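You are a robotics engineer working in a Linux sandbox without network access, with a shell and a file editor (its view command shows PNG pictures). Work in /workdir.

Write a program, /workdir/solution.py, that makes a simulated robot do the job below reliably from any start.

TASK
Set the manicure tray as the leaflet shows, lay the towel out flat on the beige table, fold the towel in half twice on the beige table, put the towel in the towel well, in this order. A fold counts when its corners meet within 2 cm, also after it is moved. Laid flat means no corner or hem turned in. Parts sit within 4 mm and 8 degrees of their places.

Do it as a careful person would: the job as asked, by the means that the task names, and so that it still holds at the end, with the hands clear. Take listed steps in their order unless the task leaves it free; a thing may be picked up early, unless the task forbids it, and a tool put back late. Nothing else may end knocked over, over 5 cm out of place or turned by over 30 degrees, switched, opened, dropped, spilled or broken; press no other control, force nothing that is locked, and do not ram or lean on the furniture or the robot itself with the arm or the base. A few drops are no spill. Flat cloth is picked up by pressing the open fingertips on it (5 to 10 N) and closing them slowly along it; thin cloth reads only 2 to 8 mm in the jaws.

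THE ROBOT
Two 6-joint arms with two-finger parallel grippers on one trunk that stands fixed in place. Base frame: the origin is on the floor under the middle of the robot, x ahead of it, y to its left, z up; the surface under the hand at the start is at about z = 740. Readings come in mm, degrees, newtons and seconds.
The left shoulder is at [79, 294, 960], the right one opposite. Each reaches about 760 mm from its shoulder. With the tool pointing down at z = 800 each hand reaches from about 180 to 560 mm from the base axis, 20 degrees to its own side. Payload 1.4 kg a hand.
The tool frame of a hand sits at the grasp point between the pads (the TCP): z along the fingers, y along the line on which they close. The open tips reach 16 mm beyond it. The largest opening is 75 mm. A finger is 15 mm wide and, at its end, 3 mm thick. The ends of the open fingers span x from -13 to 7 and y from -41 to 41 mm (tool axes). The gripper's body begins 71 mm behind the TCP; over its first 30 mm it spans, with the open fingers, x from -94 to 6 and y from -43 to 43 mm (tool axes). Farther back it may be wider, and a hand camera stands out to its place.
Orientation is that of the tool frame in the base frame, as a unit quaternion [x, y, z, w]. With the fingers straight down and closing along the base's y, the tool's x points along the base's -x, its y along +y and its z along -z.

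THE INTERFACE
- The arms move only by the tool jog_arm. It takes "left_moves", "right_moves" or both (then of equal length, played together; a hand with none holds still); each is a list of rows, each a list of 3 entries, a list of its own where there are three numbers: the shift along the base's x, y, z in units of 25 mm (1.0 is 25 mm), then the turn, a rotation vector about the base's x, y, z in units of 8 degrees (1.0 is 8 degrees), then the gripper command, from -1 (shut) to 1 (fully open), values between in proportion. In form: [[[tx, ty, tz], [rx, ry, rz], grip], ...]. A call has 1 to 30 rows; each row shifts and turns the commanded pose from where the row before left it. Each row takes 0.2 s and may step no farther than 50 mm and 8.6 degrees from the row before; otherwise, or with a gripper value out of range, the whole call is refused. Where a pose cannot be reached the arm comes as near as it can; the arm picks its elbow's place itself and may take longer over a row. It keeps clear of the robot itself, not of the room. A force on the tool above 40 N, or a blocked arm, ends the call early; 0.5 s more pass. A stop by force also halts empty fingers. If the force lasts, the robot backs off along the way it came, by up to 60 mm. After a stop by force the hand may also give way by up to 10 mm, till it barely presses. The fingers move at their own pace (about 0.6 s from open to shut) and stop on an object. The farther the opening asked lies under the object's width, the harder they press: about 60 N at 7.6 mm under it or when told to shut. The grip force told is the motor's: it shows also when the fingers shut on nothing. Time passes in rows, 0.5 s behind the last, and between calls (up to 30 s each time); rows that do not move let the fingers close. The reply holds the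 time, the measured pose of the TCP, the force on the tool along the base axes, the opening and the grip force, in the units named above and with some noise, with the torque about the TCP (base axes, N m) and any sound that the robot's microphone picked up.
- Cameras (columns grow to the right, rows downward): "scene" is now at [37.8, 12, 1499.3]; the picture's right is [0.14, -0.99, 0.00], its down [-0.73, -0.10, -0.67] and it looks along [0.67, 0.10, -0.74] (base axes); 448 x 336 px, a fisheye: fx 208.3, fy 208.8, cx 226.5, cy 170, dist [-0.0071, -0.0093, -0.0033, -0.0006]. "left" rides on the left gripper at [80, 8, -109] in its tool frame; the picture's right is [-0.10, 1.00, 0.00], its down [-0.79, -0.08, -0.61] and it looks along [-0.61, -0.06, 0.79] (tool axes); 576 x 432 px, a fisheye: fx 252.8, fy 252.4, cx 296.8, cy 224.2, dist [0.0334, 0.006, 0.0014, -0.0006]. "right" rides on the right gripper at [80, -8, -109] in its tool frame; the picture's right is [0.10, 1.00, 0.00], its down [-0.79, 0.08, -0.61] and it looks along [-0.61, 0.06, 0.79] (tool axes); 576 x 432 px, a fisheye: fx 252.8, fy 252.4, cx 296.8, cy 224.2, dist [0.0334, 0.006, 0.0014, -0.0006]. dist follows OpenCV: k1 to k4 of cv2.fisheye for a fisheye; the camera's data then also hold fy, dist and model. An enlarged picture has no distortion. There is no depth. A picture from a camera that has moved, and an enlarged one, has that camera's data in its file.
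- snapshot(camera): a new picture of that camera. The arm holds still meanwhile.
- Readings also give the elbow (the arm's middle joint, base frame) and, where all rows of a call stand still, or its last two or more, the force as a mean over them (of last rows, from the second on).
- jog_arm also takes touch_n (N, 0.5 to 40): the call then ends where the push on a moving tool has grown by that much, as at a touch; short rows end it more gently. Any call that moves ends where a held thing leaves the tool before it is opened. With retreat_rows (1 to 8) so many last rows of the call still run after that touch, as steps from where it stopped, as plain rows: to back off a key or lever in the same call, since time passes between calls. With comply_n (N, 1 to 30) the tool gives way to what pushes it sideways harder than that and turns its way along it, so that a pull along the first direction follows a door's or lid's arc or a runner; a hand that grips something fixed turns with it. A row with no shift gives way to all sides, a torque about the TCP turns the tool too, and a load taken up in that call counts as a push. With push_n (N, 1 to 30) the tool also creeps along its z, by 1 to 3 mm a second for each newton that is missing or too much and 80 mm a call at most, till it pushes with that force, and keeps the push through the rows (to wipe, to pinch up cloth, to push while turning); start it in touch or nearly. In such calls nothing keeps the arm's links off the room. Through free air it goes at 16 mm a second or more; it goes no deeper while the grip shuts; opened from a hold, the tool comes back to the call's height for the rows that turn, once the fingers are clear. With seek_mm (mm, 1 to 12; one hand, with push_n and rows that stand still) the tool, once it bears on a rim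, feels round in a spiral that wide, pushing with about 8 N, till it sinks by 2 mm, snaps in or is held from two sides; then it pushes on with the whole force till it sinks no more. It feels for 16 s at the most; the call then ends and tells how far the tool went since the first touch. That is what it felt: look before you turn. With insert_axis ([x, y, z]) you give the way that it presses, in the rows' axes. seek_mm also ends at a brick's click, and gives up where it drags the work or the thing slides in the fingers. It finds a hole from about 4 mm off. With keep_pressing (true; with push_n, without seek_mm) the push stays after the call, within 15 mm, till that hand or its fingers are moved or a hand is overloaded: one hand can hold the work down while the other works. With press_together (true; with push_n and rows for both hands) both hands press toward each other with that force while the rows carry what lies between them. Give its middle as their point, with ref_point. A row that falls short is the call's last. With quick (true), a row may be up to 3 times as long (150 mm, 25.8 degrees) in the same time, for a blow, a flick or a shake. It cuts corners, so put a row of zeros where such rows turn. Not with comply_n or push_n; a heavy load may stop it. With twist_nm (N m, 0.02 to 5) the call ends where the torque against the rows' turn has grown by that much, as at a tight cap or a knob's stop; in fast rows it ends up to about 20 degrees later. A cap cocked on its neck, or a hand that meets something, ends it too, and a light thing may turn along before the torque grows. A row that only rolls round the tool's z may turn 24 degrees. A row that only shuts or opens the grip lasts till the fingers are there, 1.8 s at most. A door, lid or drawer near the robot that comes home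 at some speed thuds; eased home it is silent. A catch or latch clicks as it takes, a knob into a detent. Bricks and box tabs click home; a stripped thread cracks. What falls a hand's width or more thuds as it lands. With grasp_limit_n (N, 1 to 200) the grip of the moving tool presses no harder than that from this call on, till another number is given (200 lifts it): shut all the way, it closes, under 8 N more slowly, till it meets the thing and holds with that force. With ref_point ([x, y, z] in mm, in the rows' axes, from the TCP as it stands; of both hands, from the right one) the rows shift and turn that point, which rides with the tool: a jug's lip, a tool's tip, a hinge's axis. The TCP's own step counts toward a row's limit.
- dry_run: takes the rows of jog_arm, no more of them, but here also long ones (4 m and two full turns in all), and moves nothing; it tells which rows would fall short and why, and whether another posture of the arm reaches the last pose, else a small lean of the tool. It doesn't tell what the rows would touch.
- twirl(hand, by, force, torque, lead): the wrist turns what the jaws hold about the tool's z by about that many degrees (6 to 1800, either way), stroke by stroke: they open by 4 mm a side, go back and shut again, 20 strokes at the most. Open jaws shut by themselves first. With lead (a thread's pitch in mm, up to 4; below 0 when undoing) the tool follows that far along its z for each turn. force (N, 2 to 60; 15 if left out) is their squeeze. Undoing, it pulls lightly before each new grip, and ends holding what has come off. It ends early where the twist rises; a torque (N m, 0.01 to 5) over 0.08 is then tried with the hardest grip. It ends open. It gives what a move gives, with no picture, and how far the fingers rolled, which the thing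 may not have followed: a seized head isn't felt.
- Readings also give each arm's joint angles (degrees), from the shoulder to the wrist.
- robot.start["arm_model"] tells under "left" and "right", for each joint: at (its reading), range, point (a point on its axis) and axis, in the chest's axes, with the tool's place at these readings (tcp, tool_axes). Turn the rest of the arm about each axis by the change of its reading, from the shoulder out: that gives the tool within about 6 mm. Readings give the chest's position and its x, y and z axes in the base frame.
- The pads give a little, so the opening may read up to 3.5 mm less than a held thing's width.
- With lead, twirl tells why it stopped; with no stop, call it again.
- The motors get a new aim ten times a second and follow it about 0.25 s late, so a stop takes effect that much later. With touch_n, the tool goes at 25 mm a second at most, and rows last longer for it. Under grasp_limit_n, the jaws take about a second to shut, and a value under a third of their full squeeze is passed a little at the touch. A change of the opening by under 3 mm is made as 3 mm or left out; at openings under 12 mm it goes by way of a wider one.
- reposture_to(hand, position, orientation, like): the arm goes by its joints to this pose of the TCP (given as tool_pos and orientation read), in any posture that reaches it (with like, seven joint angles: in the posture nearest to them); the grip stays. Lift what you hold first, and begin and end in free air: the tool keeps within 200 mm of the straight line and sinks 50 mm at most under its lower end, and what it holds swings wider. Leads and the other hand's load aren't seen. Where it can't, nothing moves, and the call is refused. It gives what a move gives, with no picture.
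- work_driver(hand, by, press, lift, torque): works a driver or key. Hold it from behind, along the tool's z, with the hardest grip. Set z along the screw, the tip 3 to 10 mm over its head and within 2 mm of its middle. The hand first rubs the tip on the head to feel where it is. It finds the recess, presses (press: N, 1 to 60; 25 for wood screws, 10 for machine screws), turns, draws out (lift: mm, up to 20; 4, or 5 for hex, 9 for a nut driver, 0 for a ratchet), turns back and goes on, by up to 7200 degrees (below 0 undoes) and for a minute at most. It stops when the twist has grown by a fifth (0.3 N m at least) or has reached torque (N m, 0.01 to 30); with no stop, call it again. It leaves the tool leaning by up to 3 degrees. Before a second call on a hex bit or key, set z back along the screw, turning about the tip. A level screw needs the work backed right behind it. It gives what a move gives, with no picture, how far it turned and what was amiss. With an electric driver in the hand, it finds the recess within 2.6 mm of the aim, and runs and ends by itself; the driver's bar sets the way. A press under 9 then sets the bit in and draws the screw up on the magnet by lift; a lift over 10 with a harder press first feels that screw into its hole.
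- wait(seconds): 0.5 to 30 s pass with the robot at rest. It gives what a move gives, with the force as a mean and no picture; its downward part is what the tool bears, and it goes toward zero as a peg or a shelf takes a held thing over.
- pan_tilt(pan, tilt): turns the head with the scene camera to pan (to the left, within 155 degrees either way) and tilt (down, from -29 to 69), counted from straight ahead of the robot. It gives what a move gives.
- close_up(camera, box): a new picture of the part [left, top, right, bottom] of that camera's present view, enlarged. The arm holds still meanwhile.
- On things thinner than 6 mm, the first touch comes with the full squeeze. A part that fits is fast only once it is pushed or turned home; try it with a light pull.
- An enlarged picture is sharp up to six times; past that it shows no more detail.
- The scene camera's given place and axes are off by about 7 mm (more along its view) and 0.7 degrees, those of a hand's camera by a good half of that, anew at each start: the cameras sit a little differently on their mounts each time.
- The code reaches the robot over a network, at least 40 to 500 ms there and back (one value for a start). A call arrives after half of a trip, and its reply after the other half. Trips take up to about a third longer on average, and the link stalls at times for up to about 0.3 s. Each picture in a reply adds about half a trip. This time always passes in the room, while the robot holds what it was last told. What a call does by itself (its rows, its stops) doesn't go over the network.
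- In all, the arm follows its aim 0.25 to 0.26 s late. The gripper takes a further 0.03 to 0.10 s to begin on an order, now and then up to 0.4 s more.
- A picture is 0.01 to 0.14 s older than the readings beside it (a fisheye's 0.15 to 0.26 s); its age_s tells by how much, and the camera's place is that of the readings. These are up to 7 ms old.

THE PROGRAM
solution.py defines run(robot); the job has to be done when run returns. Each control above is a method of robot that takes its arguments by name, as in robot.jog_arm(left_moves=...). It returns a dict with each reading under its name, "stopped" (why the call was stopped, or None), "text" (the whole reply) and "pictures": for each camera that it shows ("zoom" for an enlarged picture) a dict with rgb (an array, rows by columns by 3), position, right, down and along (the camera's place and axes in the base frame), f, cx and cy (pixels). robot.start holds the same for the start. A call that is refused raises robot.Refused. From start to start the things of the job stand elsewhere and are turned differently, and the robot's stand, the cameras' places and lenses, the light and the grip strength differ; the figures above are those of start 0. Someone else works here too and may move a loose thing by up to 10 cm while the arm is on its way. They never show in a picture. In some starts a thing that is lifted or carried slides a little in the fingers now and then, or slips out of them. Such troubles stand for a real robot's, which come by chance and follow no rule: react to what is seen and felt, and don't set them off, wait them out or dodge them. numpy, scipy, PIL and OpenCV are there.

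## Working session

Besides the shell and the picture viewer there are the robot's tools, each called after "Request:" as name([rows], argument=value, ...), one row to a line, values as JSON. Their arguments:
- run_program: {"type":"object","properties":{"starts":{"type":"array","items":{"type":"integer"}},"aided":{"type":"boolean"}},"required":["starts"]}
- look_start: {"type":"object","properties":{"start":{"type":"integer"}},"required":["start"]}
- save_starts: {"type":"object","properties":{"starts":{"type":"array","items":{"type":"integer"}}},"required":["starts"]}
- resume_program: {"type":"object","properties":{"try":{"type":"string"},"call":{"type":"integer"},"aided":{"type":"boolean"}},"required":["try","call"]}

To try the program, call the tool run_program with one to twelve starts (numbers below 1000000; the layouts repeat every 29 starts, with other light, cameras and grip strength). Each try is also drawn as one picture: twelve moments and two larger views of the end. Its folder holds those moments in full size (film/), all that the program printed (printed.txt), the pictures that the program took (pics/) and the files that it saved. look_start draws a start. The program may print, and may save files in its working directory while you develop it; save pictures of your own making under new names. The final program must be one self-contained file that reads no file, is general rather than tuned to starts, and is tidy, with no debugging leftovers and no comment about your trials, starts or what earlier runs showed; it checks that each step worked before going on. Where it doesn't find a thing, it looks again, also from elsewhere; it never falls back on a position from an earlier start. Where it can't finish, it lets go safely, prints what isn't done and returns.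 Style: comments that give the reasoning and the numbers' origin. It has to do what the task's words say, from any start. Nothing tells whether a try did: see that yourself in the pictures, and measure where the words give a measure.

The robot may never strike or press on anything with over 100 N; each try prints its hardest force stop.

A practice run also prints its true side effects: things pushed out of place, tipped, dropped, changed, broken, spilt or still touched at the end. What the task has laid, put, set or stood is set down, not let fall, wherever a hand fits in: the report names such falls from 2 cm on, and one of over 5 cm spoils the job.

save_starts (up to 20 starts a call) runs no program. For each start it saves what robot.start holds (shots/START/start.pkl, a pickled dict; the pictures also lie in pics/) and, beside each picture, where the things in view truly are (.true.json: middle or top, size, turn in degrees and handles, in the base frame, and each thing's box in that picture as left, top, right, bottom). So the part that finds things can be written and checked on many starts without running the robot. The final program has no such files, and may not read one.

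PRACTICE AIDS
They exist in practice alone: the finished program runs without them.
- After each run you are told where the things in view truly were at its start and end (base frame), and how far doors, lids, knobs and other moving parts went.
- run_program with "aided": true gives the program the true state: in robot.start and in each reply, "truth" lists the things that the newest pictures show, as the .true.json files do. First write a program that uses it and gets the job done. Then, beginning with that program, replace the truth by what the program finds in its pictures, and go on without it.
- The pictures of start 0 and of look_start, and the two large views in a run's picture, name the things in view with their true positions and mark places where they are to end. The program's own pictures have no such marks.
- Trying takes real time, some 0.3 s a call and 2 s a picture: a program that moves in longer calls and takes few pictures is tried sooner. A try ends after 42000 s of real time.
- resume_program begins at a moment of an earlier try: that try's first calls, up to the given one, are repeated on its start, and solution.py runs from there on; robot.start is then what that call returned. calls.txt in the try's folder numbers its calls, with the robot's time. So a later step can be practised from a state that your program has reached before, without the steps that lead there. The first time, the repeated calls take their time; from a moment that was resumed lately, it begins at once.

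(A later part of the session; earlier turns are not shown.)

```bash
cd /workdir && cat src/a_geom.py src/b_cam.py src/c_edges.py src/d_tray.py
```

```text
import contextlib
import math
import re
import time

import cv2
import numpy as np
from scipy import ndimage, optimize, spatial
from scipy.sparse import csgraph
from scipy.spatial.transform import Rotation

TABLE_Z = 740.0
UP = np.array([0.0, 0.0, 1.0])
DOWN_TOOL = np.diag([-1.0, 1.0, -1.0])      # fingers down, closing along the base's y


def unit(v):
    v = np.asarray(v, float)
    return v / (np.linalg.norm(v) + 1e-12)


def rot(vec):
    """Rotation matrix of a rotation vector in radians."""
    return cv2.Rodrigues(np.asarray(vec, float).reshape(3, 1))[0]


def rotvec(R):
    return Rotation.from_matrix(R).as_rotvec()


def about(axis, deg):
    """Rotation matrices about a base axis, for one angle or an array of them."""
    c, s = np.cos(np.radians(deg)), np.sin(np.radians(deg))
    R, i, j = np.zeros(np.shape(deg) + (3, 3)), (axis + 1) % 3, (axis + 2) % 3
    R[..., axis, axis], R[..., i, i], R[..., j, j], R[..., j, i], R[..., i, j] = 1.0, c, c, s, -s
    return R


def rx(deg):
    return about(0, deg)


def ry(deg):
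    return about(1, deg)


def rz(deg):
    return about(2, deg)


def combinations(*values):
    """Every combination of the given values, as one array for each."""
    return [grid.ravel() for grid in np.meshgrid(*values, indexing="ij")]


def wrap(deg, period=360.0):
    return (deg + period / 2) % period - period / 2


def tool_R(yaw=0.0, pitch=0.0, roll=0.0):
    """Tool axes: fingers down, tipped outward by pitch and sideways by roll, then turned by yaw."""
    return rz(yaw) @ ry(np.negative(pitch)) @ rx(roll) @ DOWN_TOOL


# Link lengths and joint ranges are those of robot.start["arm_model"], moved to
# the posture in which the upper arm stands upright and the tool points down.
SIDE = {"left": 1.0, "right": -1.0}
UPPER_ARM = 264.0
FOREARM = np.array([245.0, 0.0, 60.0])
WRIST_DROP = 74.0
TCP_FROM_WRIST = np.array([44.0, 0.0, 166.3])
JOINT_LOW = np.array([-148.0, -88.0, -88.0, -178.0, -88.0, -118.0])
JOINT_HIGH = np.array([148.0, 118.0, 85.0, -2.0, 88.0, 118.0])


def forward(hand, q, links=False):
    """The tool's place and axes at six angles about the base's own axes (or at many such sets)."""
    R = rz(q[..., 0])
    shoulder = np.array([60.0, 300.0 * SIDE[hand], 960.0]) + R[..., 0] * 20.0
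    R = R @ ry(q[..., 1])
    elbow = shoulder + R[..., 2] * UPPER_ARM
    R = R @ ry(q[..., 2])
    pitch_joint = elbow + R @ FOREARM
    R = R @ ry(q[..., 3])
    wrist, outward = pitch_joint - R[..., 2] * WRIST_DROP, R[..., 0]
    R = R @ rx(q[..., 4]) @ rz(q[..., 5]) @ DOWN_TOOL
    p = wrist + R @ TCP_FROM_WRIST
    return (p, R, (shoulder, elbow, pitch_joint, wrist, outward)) if links else (p, R)


def inverse(hand, p, R):
    """Joint angles (elbow up) for tool poses. One out of reach gives a straight elbow."""
    w = p - R @ TCP_FROM_WRIST - np.array([60.0, 300.0 * SIDE[hand], 960.0])
    q1 = np.arctan2(w[..., 1], w[..., 0])
    M = rz(-np.degrees(q1)) @ R @ DOWN_TOOL
    q5 = np.arcsin(np.clip(-M[..., 1, 2], -1, 1))
    pitch = np.arctan2(M[..., 0, 2], M[..., 2, 2])
    q6 = np.arctan2(M[..., 1, 0], M[..., 1, 1])
    r = np.hypot(w[..., 0], w[..., 1]) - 20.0 + WRIST_DROP * np.sin(pitch)
    z = w[..., 2] + WRIST_DROP * np.cos(pitch)
    fore = math.hypot(FOREARM[0], FOREARM[2])
    c = np.clip((r * r + z * z - UPPER_ARM ** 2 - fore ** 2) / (2 * UPPER_ARM * fore), -1, 1)
    bend = np.arccos(c)
    q2 = np.arctan2(r, z) - np.arctan2(fore * np.sin(bend), UPPER_ARM + fore * c)
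    q3 = bend - math.atan2(FOREARM[0], FOREARM[2])
    return np.degrees(np.stack([q1, q2, q3, pitch - q2 - q3, q5, q6], -1))


def joint_margin(q):
    """Degrees to the nearest joint limit; a nearly straight elbow counts as one."""
    bend = q[..., 2] + math.degrees(math.atan2(FOREARM[0], FOREARM[2]))
    return np.minimum(np.minimum(q - JOINT_LOW, JOINT_HIGH - q).min(-1), (bend - 14.0) / 2)


class View:
    """One picture with its camera: maps between pixels and the base frame."""

    def __init__(self, pic):
        self.rgb = np.asarray(pic["rgb"])
        self.p = np.array(pic["position"], float)
        u, _, vt = np.linalg.svd(np.column_stack([pic["right"], pic["down"], pic["along"]]))
        self.R = u @ vt
        self.f = np.array([pic["f"], pic.get("fy", pic["f"])], float)
        self.c = np.array([pic["cx"], pic["cy"]], float)
        self.dist = np.array(pic["dist"], float) if pic.get("model") == "fisheye" else None

    def _bend(self, theta):
        t2, k = theta * theta, self.dist
        return theta * (1 + t2 * (k[0] + t2 * (k[1] + t2 * (k[2] + t2 * k[3]))))

    def pixels(self, X):
        """Pixels of points given in the camera's own axes."""
        if self.dist is None:
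            return X[..., :2] / np.maximum(X[..., 2:], 1e-3) * self.f + self.c
        r = np.hypot(X[..., 0], X[..., 1]) + 1e-9
        theta = np.minimum(np.arctan2(r, X[..., 2]), 1.6)
        return X[..., :2] * (self._bend(theta) / r)[..., None] * self.f + self.c

    def project(self, P):
        return self.pixels((np.asarray(P, float) - self.p) @ self.R)

    def own_rays(self, px):
        m = (np.asarray(px, float) - self.c) / self.f
        r = np.linalg.norm(m, axis=-1, keepdims=True) + 1e-9
        theta = np.arctan(r) if self.dist is None else r.copy()
        if self.dist is not None:
            for _ in range(8):
                theta = np.minimum(theta + r - self._bend(theta), 1.6)
        return np.concatenate([m / r * np.sin(theta), np.cos(theta)], -1)

    def rays(self, px):
        return self.own_rays(px) @ self.R.T

    def on_plane(self, px, z):
        d = self.rays(px)
        return self.p + d * ((z - self.p[2]) / np.minimum(d[..., 2], -1e-3))[..., None]

    def inside(self, px, border=2):
        h, w = self.rgb.shape[:2]
        return ((px[..., 0] >= border) & (px[..., 0] <= w - 1 - border)
                & (px[..., 1] >= border) & (px[..., 1] <= h - 1 - border))


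def log_colour(rgb):
    """In log colour a change of light or of colour cast is only an offset."""
    return np.log(np.asarray(rgb, np.float32) + 6.0)


def sample(image, px):
    px = np.asarray(px, np.float32)
    flat = px.reshape(-1, 2)
    pad = -len(flat) % 256                     # cv2.remap takes no very long rows
    grid = np.vstack([flat, np.zeros((pad, 2), np.float32)]).reshape(-1, 256, 2)
    out = cv2.remap(image, grid, None, cv2.INTER_LINEAR, borderMode=cv2.BORDER_REPLICATE)
    return out.reshape(len(flat) + pad, -1)[:len(flat)].reshape(px.shape[:-1] + image.shape[2:])


def edge_normals(view, X, along, out):
    """Pixels and outward unit normals of edge points (all in the camera's axes)."""
    px = view.pixels(X)
    t = view.pixels(X + 0.3 * along) - px
    n = np.stack([t[:, 1], -t[:, 0]], 1)
    n /= np.linalg.norm(n, axis=1, keepdims=True) + 1e-9
    side = ((view.pixels(X + 0.3 * out) - px) * n).sum(1)
    return px, n * np.where(side < 0, -1, 1)[:, None]


def profiles(image, px, n, reach, step=0.5):
    """Colour along each normal, averaged over three lines side by side."""
    s = np.arange(-reach, reach + 0.01, step)
    t = np.stack([-n[:, 1], n[:, 0]], 1)
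    line = px[:, None] + s[None, :, None] * n[:, None]
    return s, sum(sample(image, line + k * t[:, None]) for k in (-1.0, 0.0, 1.0)) / 3


def best_peaks(s, score):
    """Place (finer than a step) and height of each row's highest inner peak."""
    peak = (score[:, 1:-1] >= score[:, :-2]) & (score[:, 1:-1] > score[:, 2:])
    k = np.where(peak, score[:, 1:-1], -1).argmax(1) + 1
    i = np.arange(len(k))
    a, b, c = score[i, k - 1], score[i, k], score[i, k + 1]
    shift = np.clip(0.5 * (a - c) / np.minimum(a - 2 * b + c, -1e-9), -0.5, 0.5)
    return s[k] + shift * (s[1] - s[0]), np.where(peak[i, k - 1], b, 0.0)


def robust_step(J, r, w, prior_info, prior_off, scale):
    """Gauss-Newton step with Cauchy weights, so that stray edges count little."""
    d = np.zeros(J.shape[1])
    for k in range(6):
        e = r - J @ d
        c = scale * (2.0 if k < 2 else 1.0)
        ww = w / (1 + (e / c) ** 2) ** 2
        H = J.T @ (J * ww[:, None])
        d = np.linalg.solve(H + prior_info, J.T @ (ww * r) - prior_info @ prior_off)
    return d, H, r - J @ d


def pose_jacobian(view, X, n, centre):
    """Change of the edges along their normals for a small shift and a turn about centre."""
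    px = view.pixels(X)
    g = np.stack([((view.pixels(X + 0.05 * e) - px) * n).sum(1) / 0.05 for e in np.eye(3)], 1)
    return np.hstack([g, np.cross(X - centre, g)])


# The tray in its own axes (origin on the table under its middle, the holes
# toward +y), measured in rectified close-ups: x, y, half width, half length
# (None for a round hole). Which part goes where is the leaflet's "from above".
TRAY_HALF = np.array([115.0, 155.0])
TRAY_TOP, TRAY_FLOOR = 24.0, 6.0
WELL_CENTRE, WELL_HALF = np.array([0.0, -62.0]), np.array([109.0, 87.0])
HOLES = {
    "lotion": (-82.0, 122.0, 19.0, None), "cleanser": (-18.0, 122.0, 16.0, None),
    "block": (38.0, 122.0, 13.7, 13.7), "file": (90.0, 122.0, 9.2, 3.2),
    "cup": (-76.0, 60.0, 24.5, None), "jar": (-10.0, 60.0, 21.0, None),
    "pot": (46.0, 60.0, 14.8, None), "pusher": (94.0, 60.0, 7.0, None)}


def outline(x, y, a, b, gap=4.0):
    """Points on a circle or a rectangle, with their outward directions."""
    if b is None:
        t = np.linspace(0, 2 * np.pi, int(2 * np.pi * a / gap) + 6, endpoint=False)
        n = np.stack([np.cos(t), np.sin(t)], 1)
        return np.array([x, y]) + a * n, n
    pts, out = [], []
    for nx, ny in ((1, 0), (-1, 0), (0, 1), (0, -1)):
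        half = b if nx else a
        k = int(2 * half / gap) + 1
        s = (np.arange(k) + 0.5) / k * 2 * (half - 1) - (half - 1)
        pts.append(np.array([x + nx * a, y + ny * b]) + s[:, None] * [abs(ny), abs(nx)])
        out.append(np.tile([nx, ny], (k, 1)))
    return np.vstack(pts), np.vstack(out).astype(float)


def tray_edges(eye, filled=()):
    """Edge points of the tray seen from eye (tray axes), outward directions, and
    whether each is on the outside (wood against table) or a rim (dark against lit)."""
    shapes = [outline(*h) for name, h in HOLES.items() if name not in filled]
    shapes.append(outline(*WELL_CENTRE, *WELL_HALF, gap=8.0))
    rims = sum(len(p) for p, _ in shapes)
    shapes.append(outline(0.0, 0.0, *TRAY_HALF, gap=8.0))
    p, n = np.vstack([p for p, _ in shapes]), np.vstack([n for _, n in shapes])
    outside = np.arange(len(p)) >= rims
    wall_in_view = outside & (((eye[:2] - p) * n).sum(1) > 0)
    return np.c_[p, np.where(wall_in_view, 0.0, TRAY_TOP)], np.c_[n, np.zeros(len(n))], outside


def warmth(log_rgb):
    return log_rgb[..., 0] - log_rgb[..., 2]


class TrayFit:
    """Pose of the tray in a camera's axes (X = R @ P + t), fitted to its edges."""

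    def __init__(self, view, R, t, filled=()):
        self.view, self.R, self.t, self.filled = view, R, t, filled
        self.image = cv2.GaussianBlur(log_colour(view.rgb), (0, 0), 0.6)
        top = np.array([[x, y, TRAY_TOP] for x in range(-100, 101, 10) for y in (-110, -60, -10, 92)])
        px = view.pixels(top @ R.T + t)
        colours = sample(self.image, px[view.inside(px)]) if view.inside(px).any() else np.zeros((1, 3))
        self.wood = np.percentile(warmth(colours), 70)
        self.share, self.count, self.info, self.rms = 0.0, 0, np.zeros((6, 6)), 9.0

    def _edges(self):
        P, N, outside = tray_edges(-self.R.T @ self.t, self.filled)
        X = P @ self.R.T + self.t
        px, n = edge_normals(self.view, X, np.cross(N, UP) @ self.R.T, N @ self.R.T)
        ok = self.view.inside(px, 4) & (X[:, 2] > 0.45 * np.linalg.norm(X, axis=1))
        return P[ok], X[ok], px[ok], n[ok], outside[ok]

    def _scores(self, px, n, outside, reach, width=2):
        s, c = profiles(self.image, px, n, reach + width * 0.5 + 0.5)
        inner, outer = c[:, :-2 * width], c[:, 2 * width:]
        d = outer - inner
        wood_in = warmth(inner) > self.wood - 0.27
        wood_out = warmth(outer) > self.wood - 0.27
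        lit = outer.mean(2) > 3.6
        # Steps of plain brightness: those of its logarithm peak on an edge's dark side.
        light = np.exp(c.mean(2))
        step = (light[:, 2 * width:] - light[:, :-2 * width]) / light.mean(1, keepdims=True)
        rim = step * (wood_in & wood_out & lit)
        side = np.minimum(-1.5 * warmth(d), 1.0) * (wood_in & lit & (np.abs(outer[..., 1] - outer[..., 0] + 0.1) < 0.25))
        return s[width:-width], np.where(outside[:, None], side, rim), wood_in | wood_out

    def search(self, degrees):
        """Coarse start: try turns of the camera, which is what the arm's readings miss most."""
        P, X, px, n, outside = self._edges()
        if len(P) < 30:
            return self
        blur = cv2.GaussianBlur(self.image, (0, 0), 2.0 * self.view.f[0] / 250)
        wood = cv2.erode((warmth(self.image) > self.wood - 0.45).astype(np.float32), np.ones((5, 5)))
        maps = [blur.mean(2), -1.5 * warmth(blur)]
        grad = [np.dstack([cv2.Sobel(m, cv2.CV_32F, 1, 0), cv2.Sobel(m, cv2.CV_32F, 0, 1)]) for m in maps]
        grad[0] *= wood[..., None]
        steps = np.arange(-degrees, degrees + 0.1, 0.75)
        best = -1e9
        for roll in np.arange(-degrees, degrees + 0.1, 2.0):
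            turns = np.array([rz(roll) @ rx(a) @ ry(b) for a in steps for b in steps])
            q = self.view.pixels(np.einsum("kij,nj->kni", turns, X[::2]))
            g = np.where(outside[::2, None], sample(grad[1], q), sample(grad[0], q))
            score = (np.clip((g * n[::2]).sum(2), -0.1, 0.4) * self.view.inside(q)).sum(1)
            if score.max() > best:
                best, turn = score.max(), turns[score.argmax()]
        self.R, self.t = turn @ self.R, turn @ self.t
        return self

    def refine(self, reaches=(9, 6, 4, 3, 2, 2)):
        # The prior is weak (30 mm, 6 degrees); it only holds what the edges leave open.
        prior = np.diag([1 / 30.0 ** 2] * 3 + [1 / 0.1 ** 2] * 3)
        moved = np.zeros(6)
        for reach in reaches:
            P, X, px, n, outside = self._edges()
            if len(P) < 30:
                return self
            s, score, woody = self._scores(px, n, outside, reach)
            off, strength = best_peaks(s, score * np.exp(-0.3 * (s / reach) ** 2))
            ok = strength > 0.07
            if ok.sum() < 25:
                return self
            J = pose_jacobian(self.view, X, n, np.zeros(3))
            w = np.clip(strength[ok] / 0.25, 0, 1) * np.where(outside[ok], 0.5, 1.0)
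            d, H, e = robust_step(J[ok], off[ok], w, prior, moved, max(1.0, reach / 2))
            moved += d
            self.R, self.t = rot(d[3:]) @ self.R, rot(d[3:]) @ self.t + d[:3]
        good = np.abs(e) < 1.0
        self.count, self.info = int(good.sum()), H
        self.share = self.count / max(1, woody.any(1).sum())
        self.rms = float(np.sqrt(np.mean(e[good] ** 2))) if good.any() else 9.0
        self.found = (P[ok], px[ok] + off[ok, None] * n[ok], n[ok], e, outside[ok])
        return self
```

```bash
cd /workdir && cat src/e_arm.py src/f_room.py
```

```text
class Trouble(Exception):
    """A step did not work; the caller looks again and retries, or gives up."""


class NoWay(Trouble):
    """A move was not begun, because no clear way for it was found."""


def between(a, b, t):
    """The pose a fraction t of the way from pose a to pose b."""
    return a[0] + (b[0] - a[0]) * t, rot(rotvec(b[1] @ a[1].T) * t) @ a[1]


def pose_gap(a, b):
    cos = (np.sum(a[1] * b[1]) - 1) / 2
    return np.linalg.norm(b[0] - a[0]), math.degrees(math.acos(max(-1.0, min(1.0, cos))))


def line(poses, step, turn=6.0):
    """Poses along straight lines through the given ones, one for each row of 0.2 s."""
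    out = []
    for a, b in zip(poses[:-1], poses[1:]):
        mm, deg = pose_gap(a, b)
        n = int(max(mm / step, deg / turn)) + 1
        out += [between(a, b, (i + 1) / n) for i in range(n)]
    return out


def grip_for(opening):
    return float(np.clip(opening / 37.5 - 1, -1, 1))


# Friction leaves each joint about this many degrees behind its command, and each
# gives way like a spring of so many N m per radian; both were read off the arm.
FRICTION_LAG = np.array([0.25, 1.1, 0.9, 0.7, 0.85, 0.85])
STIFFNESS = np.array([80.0, 80.0, 80.0, 10.0, 10.0, 10.0])
EMPTY = 1.5                                     # jaws that read less than this hold nothing
TIP = 16.0                                      # the fingertips' reach beyond the TCP
# Corrections of an arm, all found anew from pictures of the tray: six joint zeros, their
# play and their sag (degrees), the shift (mm) and lean (degrees) of the arm's foot, and the
# shift and turn of the camera on its mount. Their usual values, and their spread:
CORRECTION_START = np.r_[np.zeros(6), -0.16, -0.08, -0.03, -0.02, -0.12, -0.08,
                         -0.1, 0.25, 0.35, -0.85, -0.5, 0.0, 0.0, 0.0, 0.0, 0.0, -1.0, np.zeros(6)]
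CORRECTION_SPREAD = np.r_[[3.0] * 6, [0.06] * 6, [0.3] * 6, [5.0] * 3, [0.4] * 2, [3.5] * 3, [0.35] * 3]


def corrected_joints(q, lean, fix):
    """True joint angles from those read: each joint sags in step with the weight's lever on it."""
    r = np.radians(q)
    pitch = r[1] + r[2] + r[3]
    lever = np.array([r[0], math.sin(r[1]), math.cos(r[1] + r[2]), math.sin(pitch), math.sin(r[4]) * math.cos(pitch),
                      math.sin(pitch) * math.sin(r[5]) + math.cos(pitch) * math.cos(r[5]) * math.sin(r[4])])
    return q + fix[:6] + fix[6:12] * lean + fix[12:18] * lever


def footing(hand, fix):
    """Turn and shift that take the arm's own frame to the frame of the table."""
    foot, R = np.array([60.0, 300.0 * SIDE[hand], 900.0]), rx(fix[21]) @ ry(fix[22])
    return R, foot + fix[18:21] - R @ foot


def drive(plans, **options):
    """Plays commanded joint angles and grips, {arm: (commands, grips)}, for one arm or both."""
    arms = list(plans)
    todo = [{arm: (forward(arm.hand, plans[arm][0][k]), float(plans[arm][1][k])) for arm in arms}
            for k in range(len(plans[arms[0]][0]))]
    while todo:
        steps, last = [], {arm: (arm.command, arm.grip) for arm in arms}
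        for step in todo:
            # A row may be 50 mm and 8.6 degrees long at the most.
            n = int(max(max(mm / 48.0, deg / 8.3) for mm, deg in (pose_gap(last[arm][0], step[arm][0]) for arm in arms))) + 1
            steps += [{arm: (between(last[arm][0], step[arm][0], (i + 1) / n), step[arm][1]) for arm in arms} for i in range(n)]
            last = step
        count = math.ceil(len(steps) / math.ceil(len(steps) / 30))
        moves = {arm.hand + "_moves": jog_rows(arm.command, [step[arm] for step in steps[:count]]) for arm in arms}
        reply = arms[0].robot.jog_arm(**moves, **options)
        for arm in arms:
            arm.command, arm.grip = steps[count - 1][arm]
            arm.read(reply)
        why = reply.get("stopped") or next((text for name, text in reply.items() if "out of reach" in name), None)
        if why:
            for arm in arms:
                arm.resume(reply)
            # Cloth that settles in the jaws ends a call just as a thing that falls out does.
            if "left the tool" not in why or min(arm.opening for arm in arms) < EMPTY:
                raise Trouble("the arm stopped: %s" % why)
            count = int(re.search(r"row (\d+)", why).group(1))
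        todo = steps[count:]


def allowed(ways):
    """Whether the robot's self-check passes these runs of true joint angles, {arm: joints}."""
    moves = {}
    for arm, joints in ways.items():
        picks = np.linspace(0, len(joints) - 1, min(len(joints), 30)).round().astype(int)
        moves[arm.hand + "_moves"] = jog_rows(arm.command, [(forward(arm.hand, arm.to_reading(joints[k])), arm.grip) for k in picks])
    try:
        return "would meet" not in arm.robot.dry_run(**moves)["text"]
    except arm.robot.Refused:
        return True


def jog_rows(pose, steps):
    rows = []
    for (p, R), grip in steps:
        rows.append([((p - pose[0]) / 25).tolist(), (np.degrees(rotvec(R @ pose[1].T)) / 8).tolist(), grip])
        pose = p, R
    return rows


class Arm:
    """Moves one arm through true poses, making up for its reading errors and its friction."""

    def __init__(self, robot, hand):
        self.robot, self.hand = robot, hand
        self.set_fix(CORRECTION_START.copy())
        self.grip = 1.0
        self.load = np.zeros((0, 4))            # spheres (tool axes, radius) over what it carries
        self.command = self._read_pose(robot.start)
        self.lead = np.zeros(6)                 # how far the command runs ahead of each joint
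        self.read(robot.start)
        view = View(robot.start["pictures"][hand])
        p, R = self.command
        self.mount = R.T @ (view.p - p), R.T @ view.R

    def set_fix(self, fix):
        self.fix, self.foot = fix, footing(self.hand, fix)

    def _read_pose(self, reply):
        return (np.array(reply[self.hand + "_tool_pos"], float),
                Rotation.from_quat(reply[self.hand + "_orientation"]).as_matrix())

    def read(self, reply):
        self.q = inverse(self.hand, *self._read_pose(reply))
        self.lag = inverse(self.hand, *self.command) - self.q
        self.opening = float(reply[self.hand + "_opening"])
        self.force = np.array(reply[self.hand + "_contact_force"], float)

    def resume(self, reply):
        """After a stop the command is not known; give the present pose as a new one."""
        self.command, self.lead = self._read_pose(reply), np.zeros(6)
        try:
            reply = self.robot.reposture_to(hand=self.hand, position=self.command[0].tolist(),
                                            orientation=list(reply[self.hand + "_orientation"]),
                                            like=list(reply[self.hand + "_joint angles"]))
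        except self.robot.Refused:
            pass
        self.read(reply)

    @property
    def lean(self):
        """Which way each joint's play is taken up, from -1 to 1."""
        return np.clip(self.lag / (0.6 * FRICTION_LAG), -1, 1)

    def joints(self):
        return corrected_joints(self.q, self.lean, self.fix)

    def forward(self, q):
        p, axes = forward(self.hand, np.asarray(q))
        return p @ self.foot[0].T + self.foot[1], self.foot[0] @ axes

    def inverse(self, p, axes):
        return inverse(self.hand, (p - self.foot[1]) @ self.foot[0], self.foot[0].T @ axes)

    def pose(self):
        return self.forward(self.joints())

    def heading(self, p):
        return math.degrees(math.atan2(p[1] - 300.0 * SIDE[self.hand], p[0] - 60.0))

    def camera_in_tool(self, fix=None):
        fix = self.fix if fix is None else fix
        return self.mount[0] + fix[23:26], rot(np.radians(fix[26:29])) @ self.mount[1]

    def to_reading(self, q_true, lean=0.0):
        return q_true - (corrected_joints(q_true, lean, self.fix) - q_true)

    def margin(self, q):
        """Degrees left to the nearest joint limit at true joint angles, less for poses out of reach."""
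        return joint_margin(q - self.fix[:6])

    def commands(self, joints, start=None):
        """Commands that lead each joint through true angles by most of its friction lag."""
        out, last = [], self.joints() if start is None else start
        for q in joints:
            moving = np.abs(q - last) > 0.04
            self.lead = np.where(moving, 0.8 * FRICTION_LAG * np.sign(q - last), self.lead)
            last = np.where(moving, q, last)
            out.append(self.to_reading(q, self.lead / FRICTION_LAG) + self.lead)
        return out

    def play(self, joints, opening=None, still=1, **options):
        commands = self.commands(joints)
        commands += commands[-1:] * still
        drive({self: (commands, [self.grip if opening is None else grip_for(opening)] * len(commands))}, **options)

    def solve(self, poses):
        joints = self.inverse(*map(np.array, zip(*poses)))
        if self.margin(joints).min() < -2:
            raise NoWay("a pose on the way is out of reach")
        return list(joints)

    def through(self, poses, step=25.0, turn=6.0, opening=None, still=1, **options):
        """Straight lines from where the tool is through true poses; step is mm a row."""
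        self.play(self.solve(line([self.pose()] + list(poses), step, turn)), opening, still, **options)

    def curve(self, corners, step=35.0, start=None):
        """Joint angles on straight lines in joint space, easing in and out."""
        joints, last = [], self.joints() if start is None else start
        for q in corners:
            mm, deg = pose_gap(forward(self.hand, last), forward(self.hand, q))
            n = int(1.3 * max(mm / step, deg / 7.0, np.abs(q - last).max() / 8.0)) + 1
            joints += [last + (q - last) * (k - 0.08 * math.sin(2 * math.pi * k)) for k in np.arange(1, n + 1) / n]
            last = q
        return joints

    def swing(self, corners, opening=None, step=35.0):
        self.play(self.curve(corners, step), opening)

    def settle(self, p, R, mm=0.8, tries=5):
        """Brings the tool at rest to a true pose in free air, joint by joint."""
        want = self.solve([(p, R)])[0]
        for _ in range(tries):
            far, deg = pose_gap(self.pose(), (p, R))
            if far < mm and deg < 0.6 * mm:
                break
            miss = want - self.joints()
            # A joint that is already pulled the right way needs only the missing
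            # angle; one that has to turn back must cross its dead band first.
            pulled = self.lag * np.sign(miss) > 0.6 * FRICTION_LAG
            lead = np.where(pulled, self.lag, 0.8 * FRICTION_LAG * np.sign(miss))
            there = np.abs(miss) < np.array([0.05, 0.05, 0.06, 0.12, 0.15, 0.25])
            self.lead = np.where(there, 0.7 * self.lag, lead)
            drive({self: ([self.q + np.where(there, 0.0, miss) + self.lead] * 2, [self.grip] * 2)})
        return pose_gap(self.pose(), (p, R))[0]

    def pressing(self, force):
        """How far each joint's command must run ahead to push with this force at the fingertips."""
        q = self.joints()
        p, R = self.forward(q + np.vstack([np.zeros(6), 0.01 * np.eye(6)]))
        tips = p + R[..., 2] * TIP
        torque = (tips[1:] - tips[0]) @ np.asarray(force, float) / math.radians(0.01) / 1000
        return np.degrees(torque / STIFFNESS)

    def jaws(self, opening, rows=2, **options):
        """Sets the opening in mm while the arm holds still."""
        self.grip = grip_for(opening)
        still = [[[0, 0, 0], [0, 0, 0], self.grip]] * rows
        self.read(self.robot.jog_arm(**{self.hand + "_moves": still}, **options))
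        return self.opening

    def _placed(self, pic):
        view = View(pic)
        p, R = self.pose()
        mount_p, mount_R = self.camera_in_tool()
        view.p, view.R = p + R @ mount_p, R @ mount_R
        return view

    def look(self):
        """A picture from the hand's camera, with the camera's corrected place."""
        return self._placed(self.robot.snapshot(camera=self.hand)["pictures"][self.hand])

    def look_closely(self, view, points, border=12):
        """An enlarged picture of the part of a view that holds these points."""
        box = box_around(view, points, border, 96)
        return self._placed(self.robot.close_up(camera=self.hand, box=box)["pictures"]["zoom"])


def box_around(view, points, border, least):
    """A square box inside the picture; least is the side at which enlarging stays sharp."""
    px = view.project(points)
    low, high = px.min(0), px.max(0)
    size = np.array(view.rgb.shape[1::-1], float)
    half = min(max((high - low).max() / 2 + border, least / 2), size.min() / 2 - 1)
    middle = np.clip((low + high) / 2, half, size - half - 1)
    return [int(round(v)) for v in np.r_[middle - half, middle + half]]


def hand_shape():
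    """Spheres (x, y, z, radius; tool axes) over the shut gripper, and how each moves as it opens.

    A finger is a wedge: its back edge slants to x = -94 and it thickens from 3 to 33 mm."""
    spheres = []
    for z, back in ((16, -9), (8, -14), (-1, -21), (-10, -30), (-19, -40), (-28, -52), (-37, -70), (-46, -94), (-57, -94)):
        for x in np.linspace(back, 6, int((6 - back) / 13) + 2):
            spheres += [(x, side * y, z, 0, side) for y in (0, 3 + 0.4 * (16 - z)) for side in (-0.5, 0.5)]
    spheres = [(x, 2 * y, z, r, side) for x, y, z, r, side in spheres]
    spheres += [(x, y, -73, 14, 0) for x in (-82, -56, -30, -6) for y in (-33, -11, 11, 33)]       # rail
    spheres += [(-44, 0, z, 31, 0) for z in (-100, -130, -160)] + [(-82, 0, -100, 18, 0)]          # motors
    spheres += [(x, 0, -124, 12, 0) for x in (10, 35, 60)] + [(88, y, -120, 17, 0) for y in (-8, 8)]  # camera
    return np.array(spheres, float)


HAND_SHAPE = hand_shape()


def arm_shapes(arm, joints, opening):
    """Spheres over the hand, what it carries and the links, for each set of joint angles.

    The centres come twice: where they truly are, and where the robot reads them to be."""
    own = np.vstack([HAND_SHAPE[:, :3] + HAND_SHAPE[:, 4:] * [0, opening, 0], arm.load[:, :3]])
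    both = np.array([joints, np.subtract(joints, arm.fix[:6])])
    p, R, (shoulder, elbow, joint, wrist, outward) = forward(arm.hand, both, links=True)
    links = [wrist + 35 * outward, wrist + 62 * outward, joint, joint + 45 * outward, (shoulder + 2 * elbow) / 3]
    links += [elbow + t * (joint - elbow) for t in (0.0, 0.2, 0.4, 0.6, 0.8)]
    centres = np.concatenate([own @ np.swapaxes(R, -1, -2) + p[..., None, :], np.stack(links, -2)], -2)
    centres[0] = centres[0] @ arm.foot[0].T + arm.foot[1]
    return centres, np.r_[HAND_SHAPE[:, 3], arm.load[:, 3], 36, 36, 44, 36, 44, 52, 48, 44, 42, 42]


def gaps_to(solids, centres, radii):
    gaps, middles = np.full(len(centres), 999.0), centres[:, :len(HAND_SHAPE)].mean(1)
    for solid in solids:
        # The whole hand lies within 170 mm of its middle; farther things can only meet the links.
        near = solid.distance(middles) < 230
        gaps = np.minimum(gaps, (solid.distance(centres[:, -10:]) - radii[-10:]).min(1))
        if near.any():
            gaps[near] = np.minimum(gaps[near], (solid.distance(centres[near]) - radii).min(1))
    return gaps


def gaps_between(shapes, other):
    """Gaps from many postures of one arm to one of the other, less 10 mm for their sway.

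    The robot's self-check keeps a hand some 20 to 30 mm farther off the other arm's links."""
    def coarse(centres, radii):
        # Every fifth of the fingers' points will do for this.
        some = (radii > 0) | (np.arange(len(radii)) % 5 == 0)
        return centres[..., some, :], (radii + np.r_[np.zeros(len(radii) - 10), [16] * 5, [26] * 5])[some]

    (own, radii), (far, far_radii) = coarse(*shapes), coarse(*other)
    apart = [(spatial.distance.cdist(a.reshape(-1, 3), b) - far_radii).min(1) for a, b in zip(own, far)]
    return (np.min(apart, 0).reshape(-1, len(radii)) - radii).min(1) - 10


class Solid:
    """A box, or a cylinder about its own z, that the arms keep clear of."""

    def __init__(self, centre, R, half, cylinder=False):
        self.centre, self.R, self.half, self.cylinder = np.array(centre, float), R, np.array(half, float), cylinder

    def distance(self, points):
        d = np.abs((points - self.centre) @ self.R)
        if self.cylinder:
            d = np.stack([np.hypot(d[..., 0], d[..., 1]) - self.half[0], d[..., 2] - self.half[2]], -1)
        else:
            d = d - self.half
        return np.linalg.norm(np.maximum(d, 0), axis=-1) + np.minimum(d.max(-1), 0)


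def upright_box(low, high):
    return Solid((np.array(low) + high) / 2, np.eye(3), (np.array(high) - low) / 2)


class Room:
    """What stands around the arms, and ways between it."""

    def __init__(self, arms):
        self.arms = arms
        self.solids = {}
        self.caution = 0.0
        # The robot's own beam, mast and arm feet, as far as its self-check keeps an arm off them.
        self.body = [upright_box([-100, -440, 745], [163, 440, 856]), Solid([10, 0, 1200], np.eye(3), [63, 63, 400], True)]
        self.body += [Solid([60, 300 * side, 920], np.eye(3), [60, 60, 75], True) for side in SIDE.values()]

    @contextlib.contextmanager
    def careful(self, mm):
        """Meanwhile every gap counts as so much less; for ways that the self-check has refused."""
        self.caution = mm
        try:
            yield
        finally:
            self.caution = 0.0

    def other_arm(self, arm):
        other = next(a for a in self.arms.values() if a is not arm)
        centres, radii = arm_shapes(other, [other.joints()], other.opening)
        return centres[:, 0], radii

    def gaps(self, arm, joints, opening, skip=()):
        """For each set of joint angles the least distance to anything, the other arm included."""
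        gaps, shapes = self.gaps_to_things(arm, joints, opening, skip)
        return np.minimum(gaps, gaps_between(shapes, self.other_arm(arm)) - self.caution)

    def gaps_to_things(self, arm, joints, opening, skip=()):
        (centres, read), radii = shapes = arm_shapes(arm, joints, opening)
        # The fingertips have to work near the table, so there the gap counts from their
        # own level: it is only asked that the rest of the hand stays higher up.
        slack = np.zeros(len(radii))
        slack[:len(HAND_SHAPE)] = np.clip(HAND_SHAPE[:, 2] + 40, 0, 56) * 0.5
        slack[len(HAND_SHAPE):len(HAND_SHAPE) + len(arm.load)] = 30
        # The self-check goes by the joints' readings, not by their true angles.
        return np.min([(centres[..., 2] - radii + slack).min(1) - TABLE_Z,
                       gaps_to([solid for name, solid in self.solids.items() if name not in skip], centres, radii) - self.caution / 3,
                       gaps_to(self.body, centres, radii) + 12, gaps_to(self.body, read, radii) - 4 - self.caution], 0), shapes

    def route(self, arm, goal, opening, start=None, skip=(), keep=25.0):
        """Corners in joint space of a short way to goal that keeps so many mm off things.

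        The shortest way through a set of likely and random postures is tried leg by leg."""
        start = arm.joints() if start is None else start
        ends = self.gaps(arm, [start, goal], opening, skip)
        ends_p = arm.forward([start, goal])[0]

        def clear(joints):
            away = np.linalg.norm(arm.forward(joints)[0][:, None] - ends_p, axis=2)
            need = np.minimum(keep, (np.minimum(ends, 12.0) - 3.0 + 0.1 * away).min(1))
            return self.gaps(arm, joints, opening, skip) >= need

        def raised(q, mm):
            p, R = arm.forward(q)
            for lean in (0, 15, 30):
                heading = rz(arm.heading(p))
                up = arm.inverse(p + mm * UP, heading @ ry(-lean) @ heading.T @ R)
                if arm.margin(up) > 2:
                    return up
            return q

        if clear(arm.curve([goal], 25.0, start)).all():
            return [goal]
        rng = np.random.default_rng(0)
        vias = [raised(q, mm) for q in (start, (start + goal) / 2, goal) for mm in (40, 90, 160)]
        vias += [np.array([q[0], -10, -5, -20, 0, q[5]]) for q in (start, goal)]
        vias += [start + (goal - start) * rng.uniform() + rng.normal(0, 0.3 + k / 70, 6) * [20, 20, 20, 25, 20, 40]
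                 - [0, 12, 0, 0, 0, 0] for k in range(90)]
        vias += [arm.inverse(p + rng.normal(0, 50, 3) + 50 * UP, R) for p, R in map(arm.forward, (start, goal)) for _ in range(25)]
        vias = np.array(vias)[arm.margin(np.array(vias)) > 2]
        nodes = np.vstack([start, goal, vias[clear(vias)]])
        cost = spatial.distance.squareform(spatial.distance.pdist(nodes * [1, 1, 1, 0.6, 0.6, 0.3]) + 8.0)
        tried = set()
        for _ in range(60):
            before = csgraph.dijkstra(cost, indices=1, return_predecessors=True)[1]
            if before[0] < 0:
                break
            way = [0]
            while way[-1] != 1:
                way.append(before[way[-1]])
            for a, b in zip(way[:-1], way[1:]):
                if (a, b) not in tried and not clear(arm.curve([nodes[b]], 25.0, nodes[a])).all():
                    cost[a, b] = cost[b, a] = 0.0
                    break
                tried.add((a, b))
            else:
                return list(nodes[way[1:]])
        if keep < 25:
            raise NoWay("no clear way for the %s arm" % arm.hand)
        first, last = (self.way_out(arm, q, opening, skip) for q in (start, goal))
        return first[1:] + self.route(arm, last[-1], opening, first[-1], skip, 12.0) + last[-2::-1]

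    def way_out(self, arm, q, opening, skip):
        """Small steps out of a tight place, each to where the arm is freest."""
        rng, way, gap = np.random.default_rng(0), [q], self.gaps(arm, [q], opening, skip)[0]
        for _ in range(14):
            tries = np.array([t for t in way[-1] + rng.normal(0, 1, (60, 6)) * [1.2, 1.5, 2, 3, 3, 4] if arm.margin(t) > 0] or way[-1:])
            gaps = self.gaps(arm, tries, opening, skip)
            if gap > 50 or gaps.max() <= gap:
                break
            way, gap = way + [tries[gaps.argmax()]], gaps.max()
        return way

    def travel(self, arm, goal, opening=None, step=35.0, skip=(), then=()):
        """Goes to goal on a way that the self-check passes, as it must the joint angles that then follow."""
        for caution in (0.0, 12.0, 30.0):
            with self.careful(caution):
                corners = self.route(arm, goal, max(arm.opening, opening or 0.0), skip=skip)
            if allowed({arm: arm.curve(corners, step) + list(then)}):
                return arm.swing(corners, opening, step)
        raise NoWay("the %s arm would meet the robot itself" % arm.hand)
```

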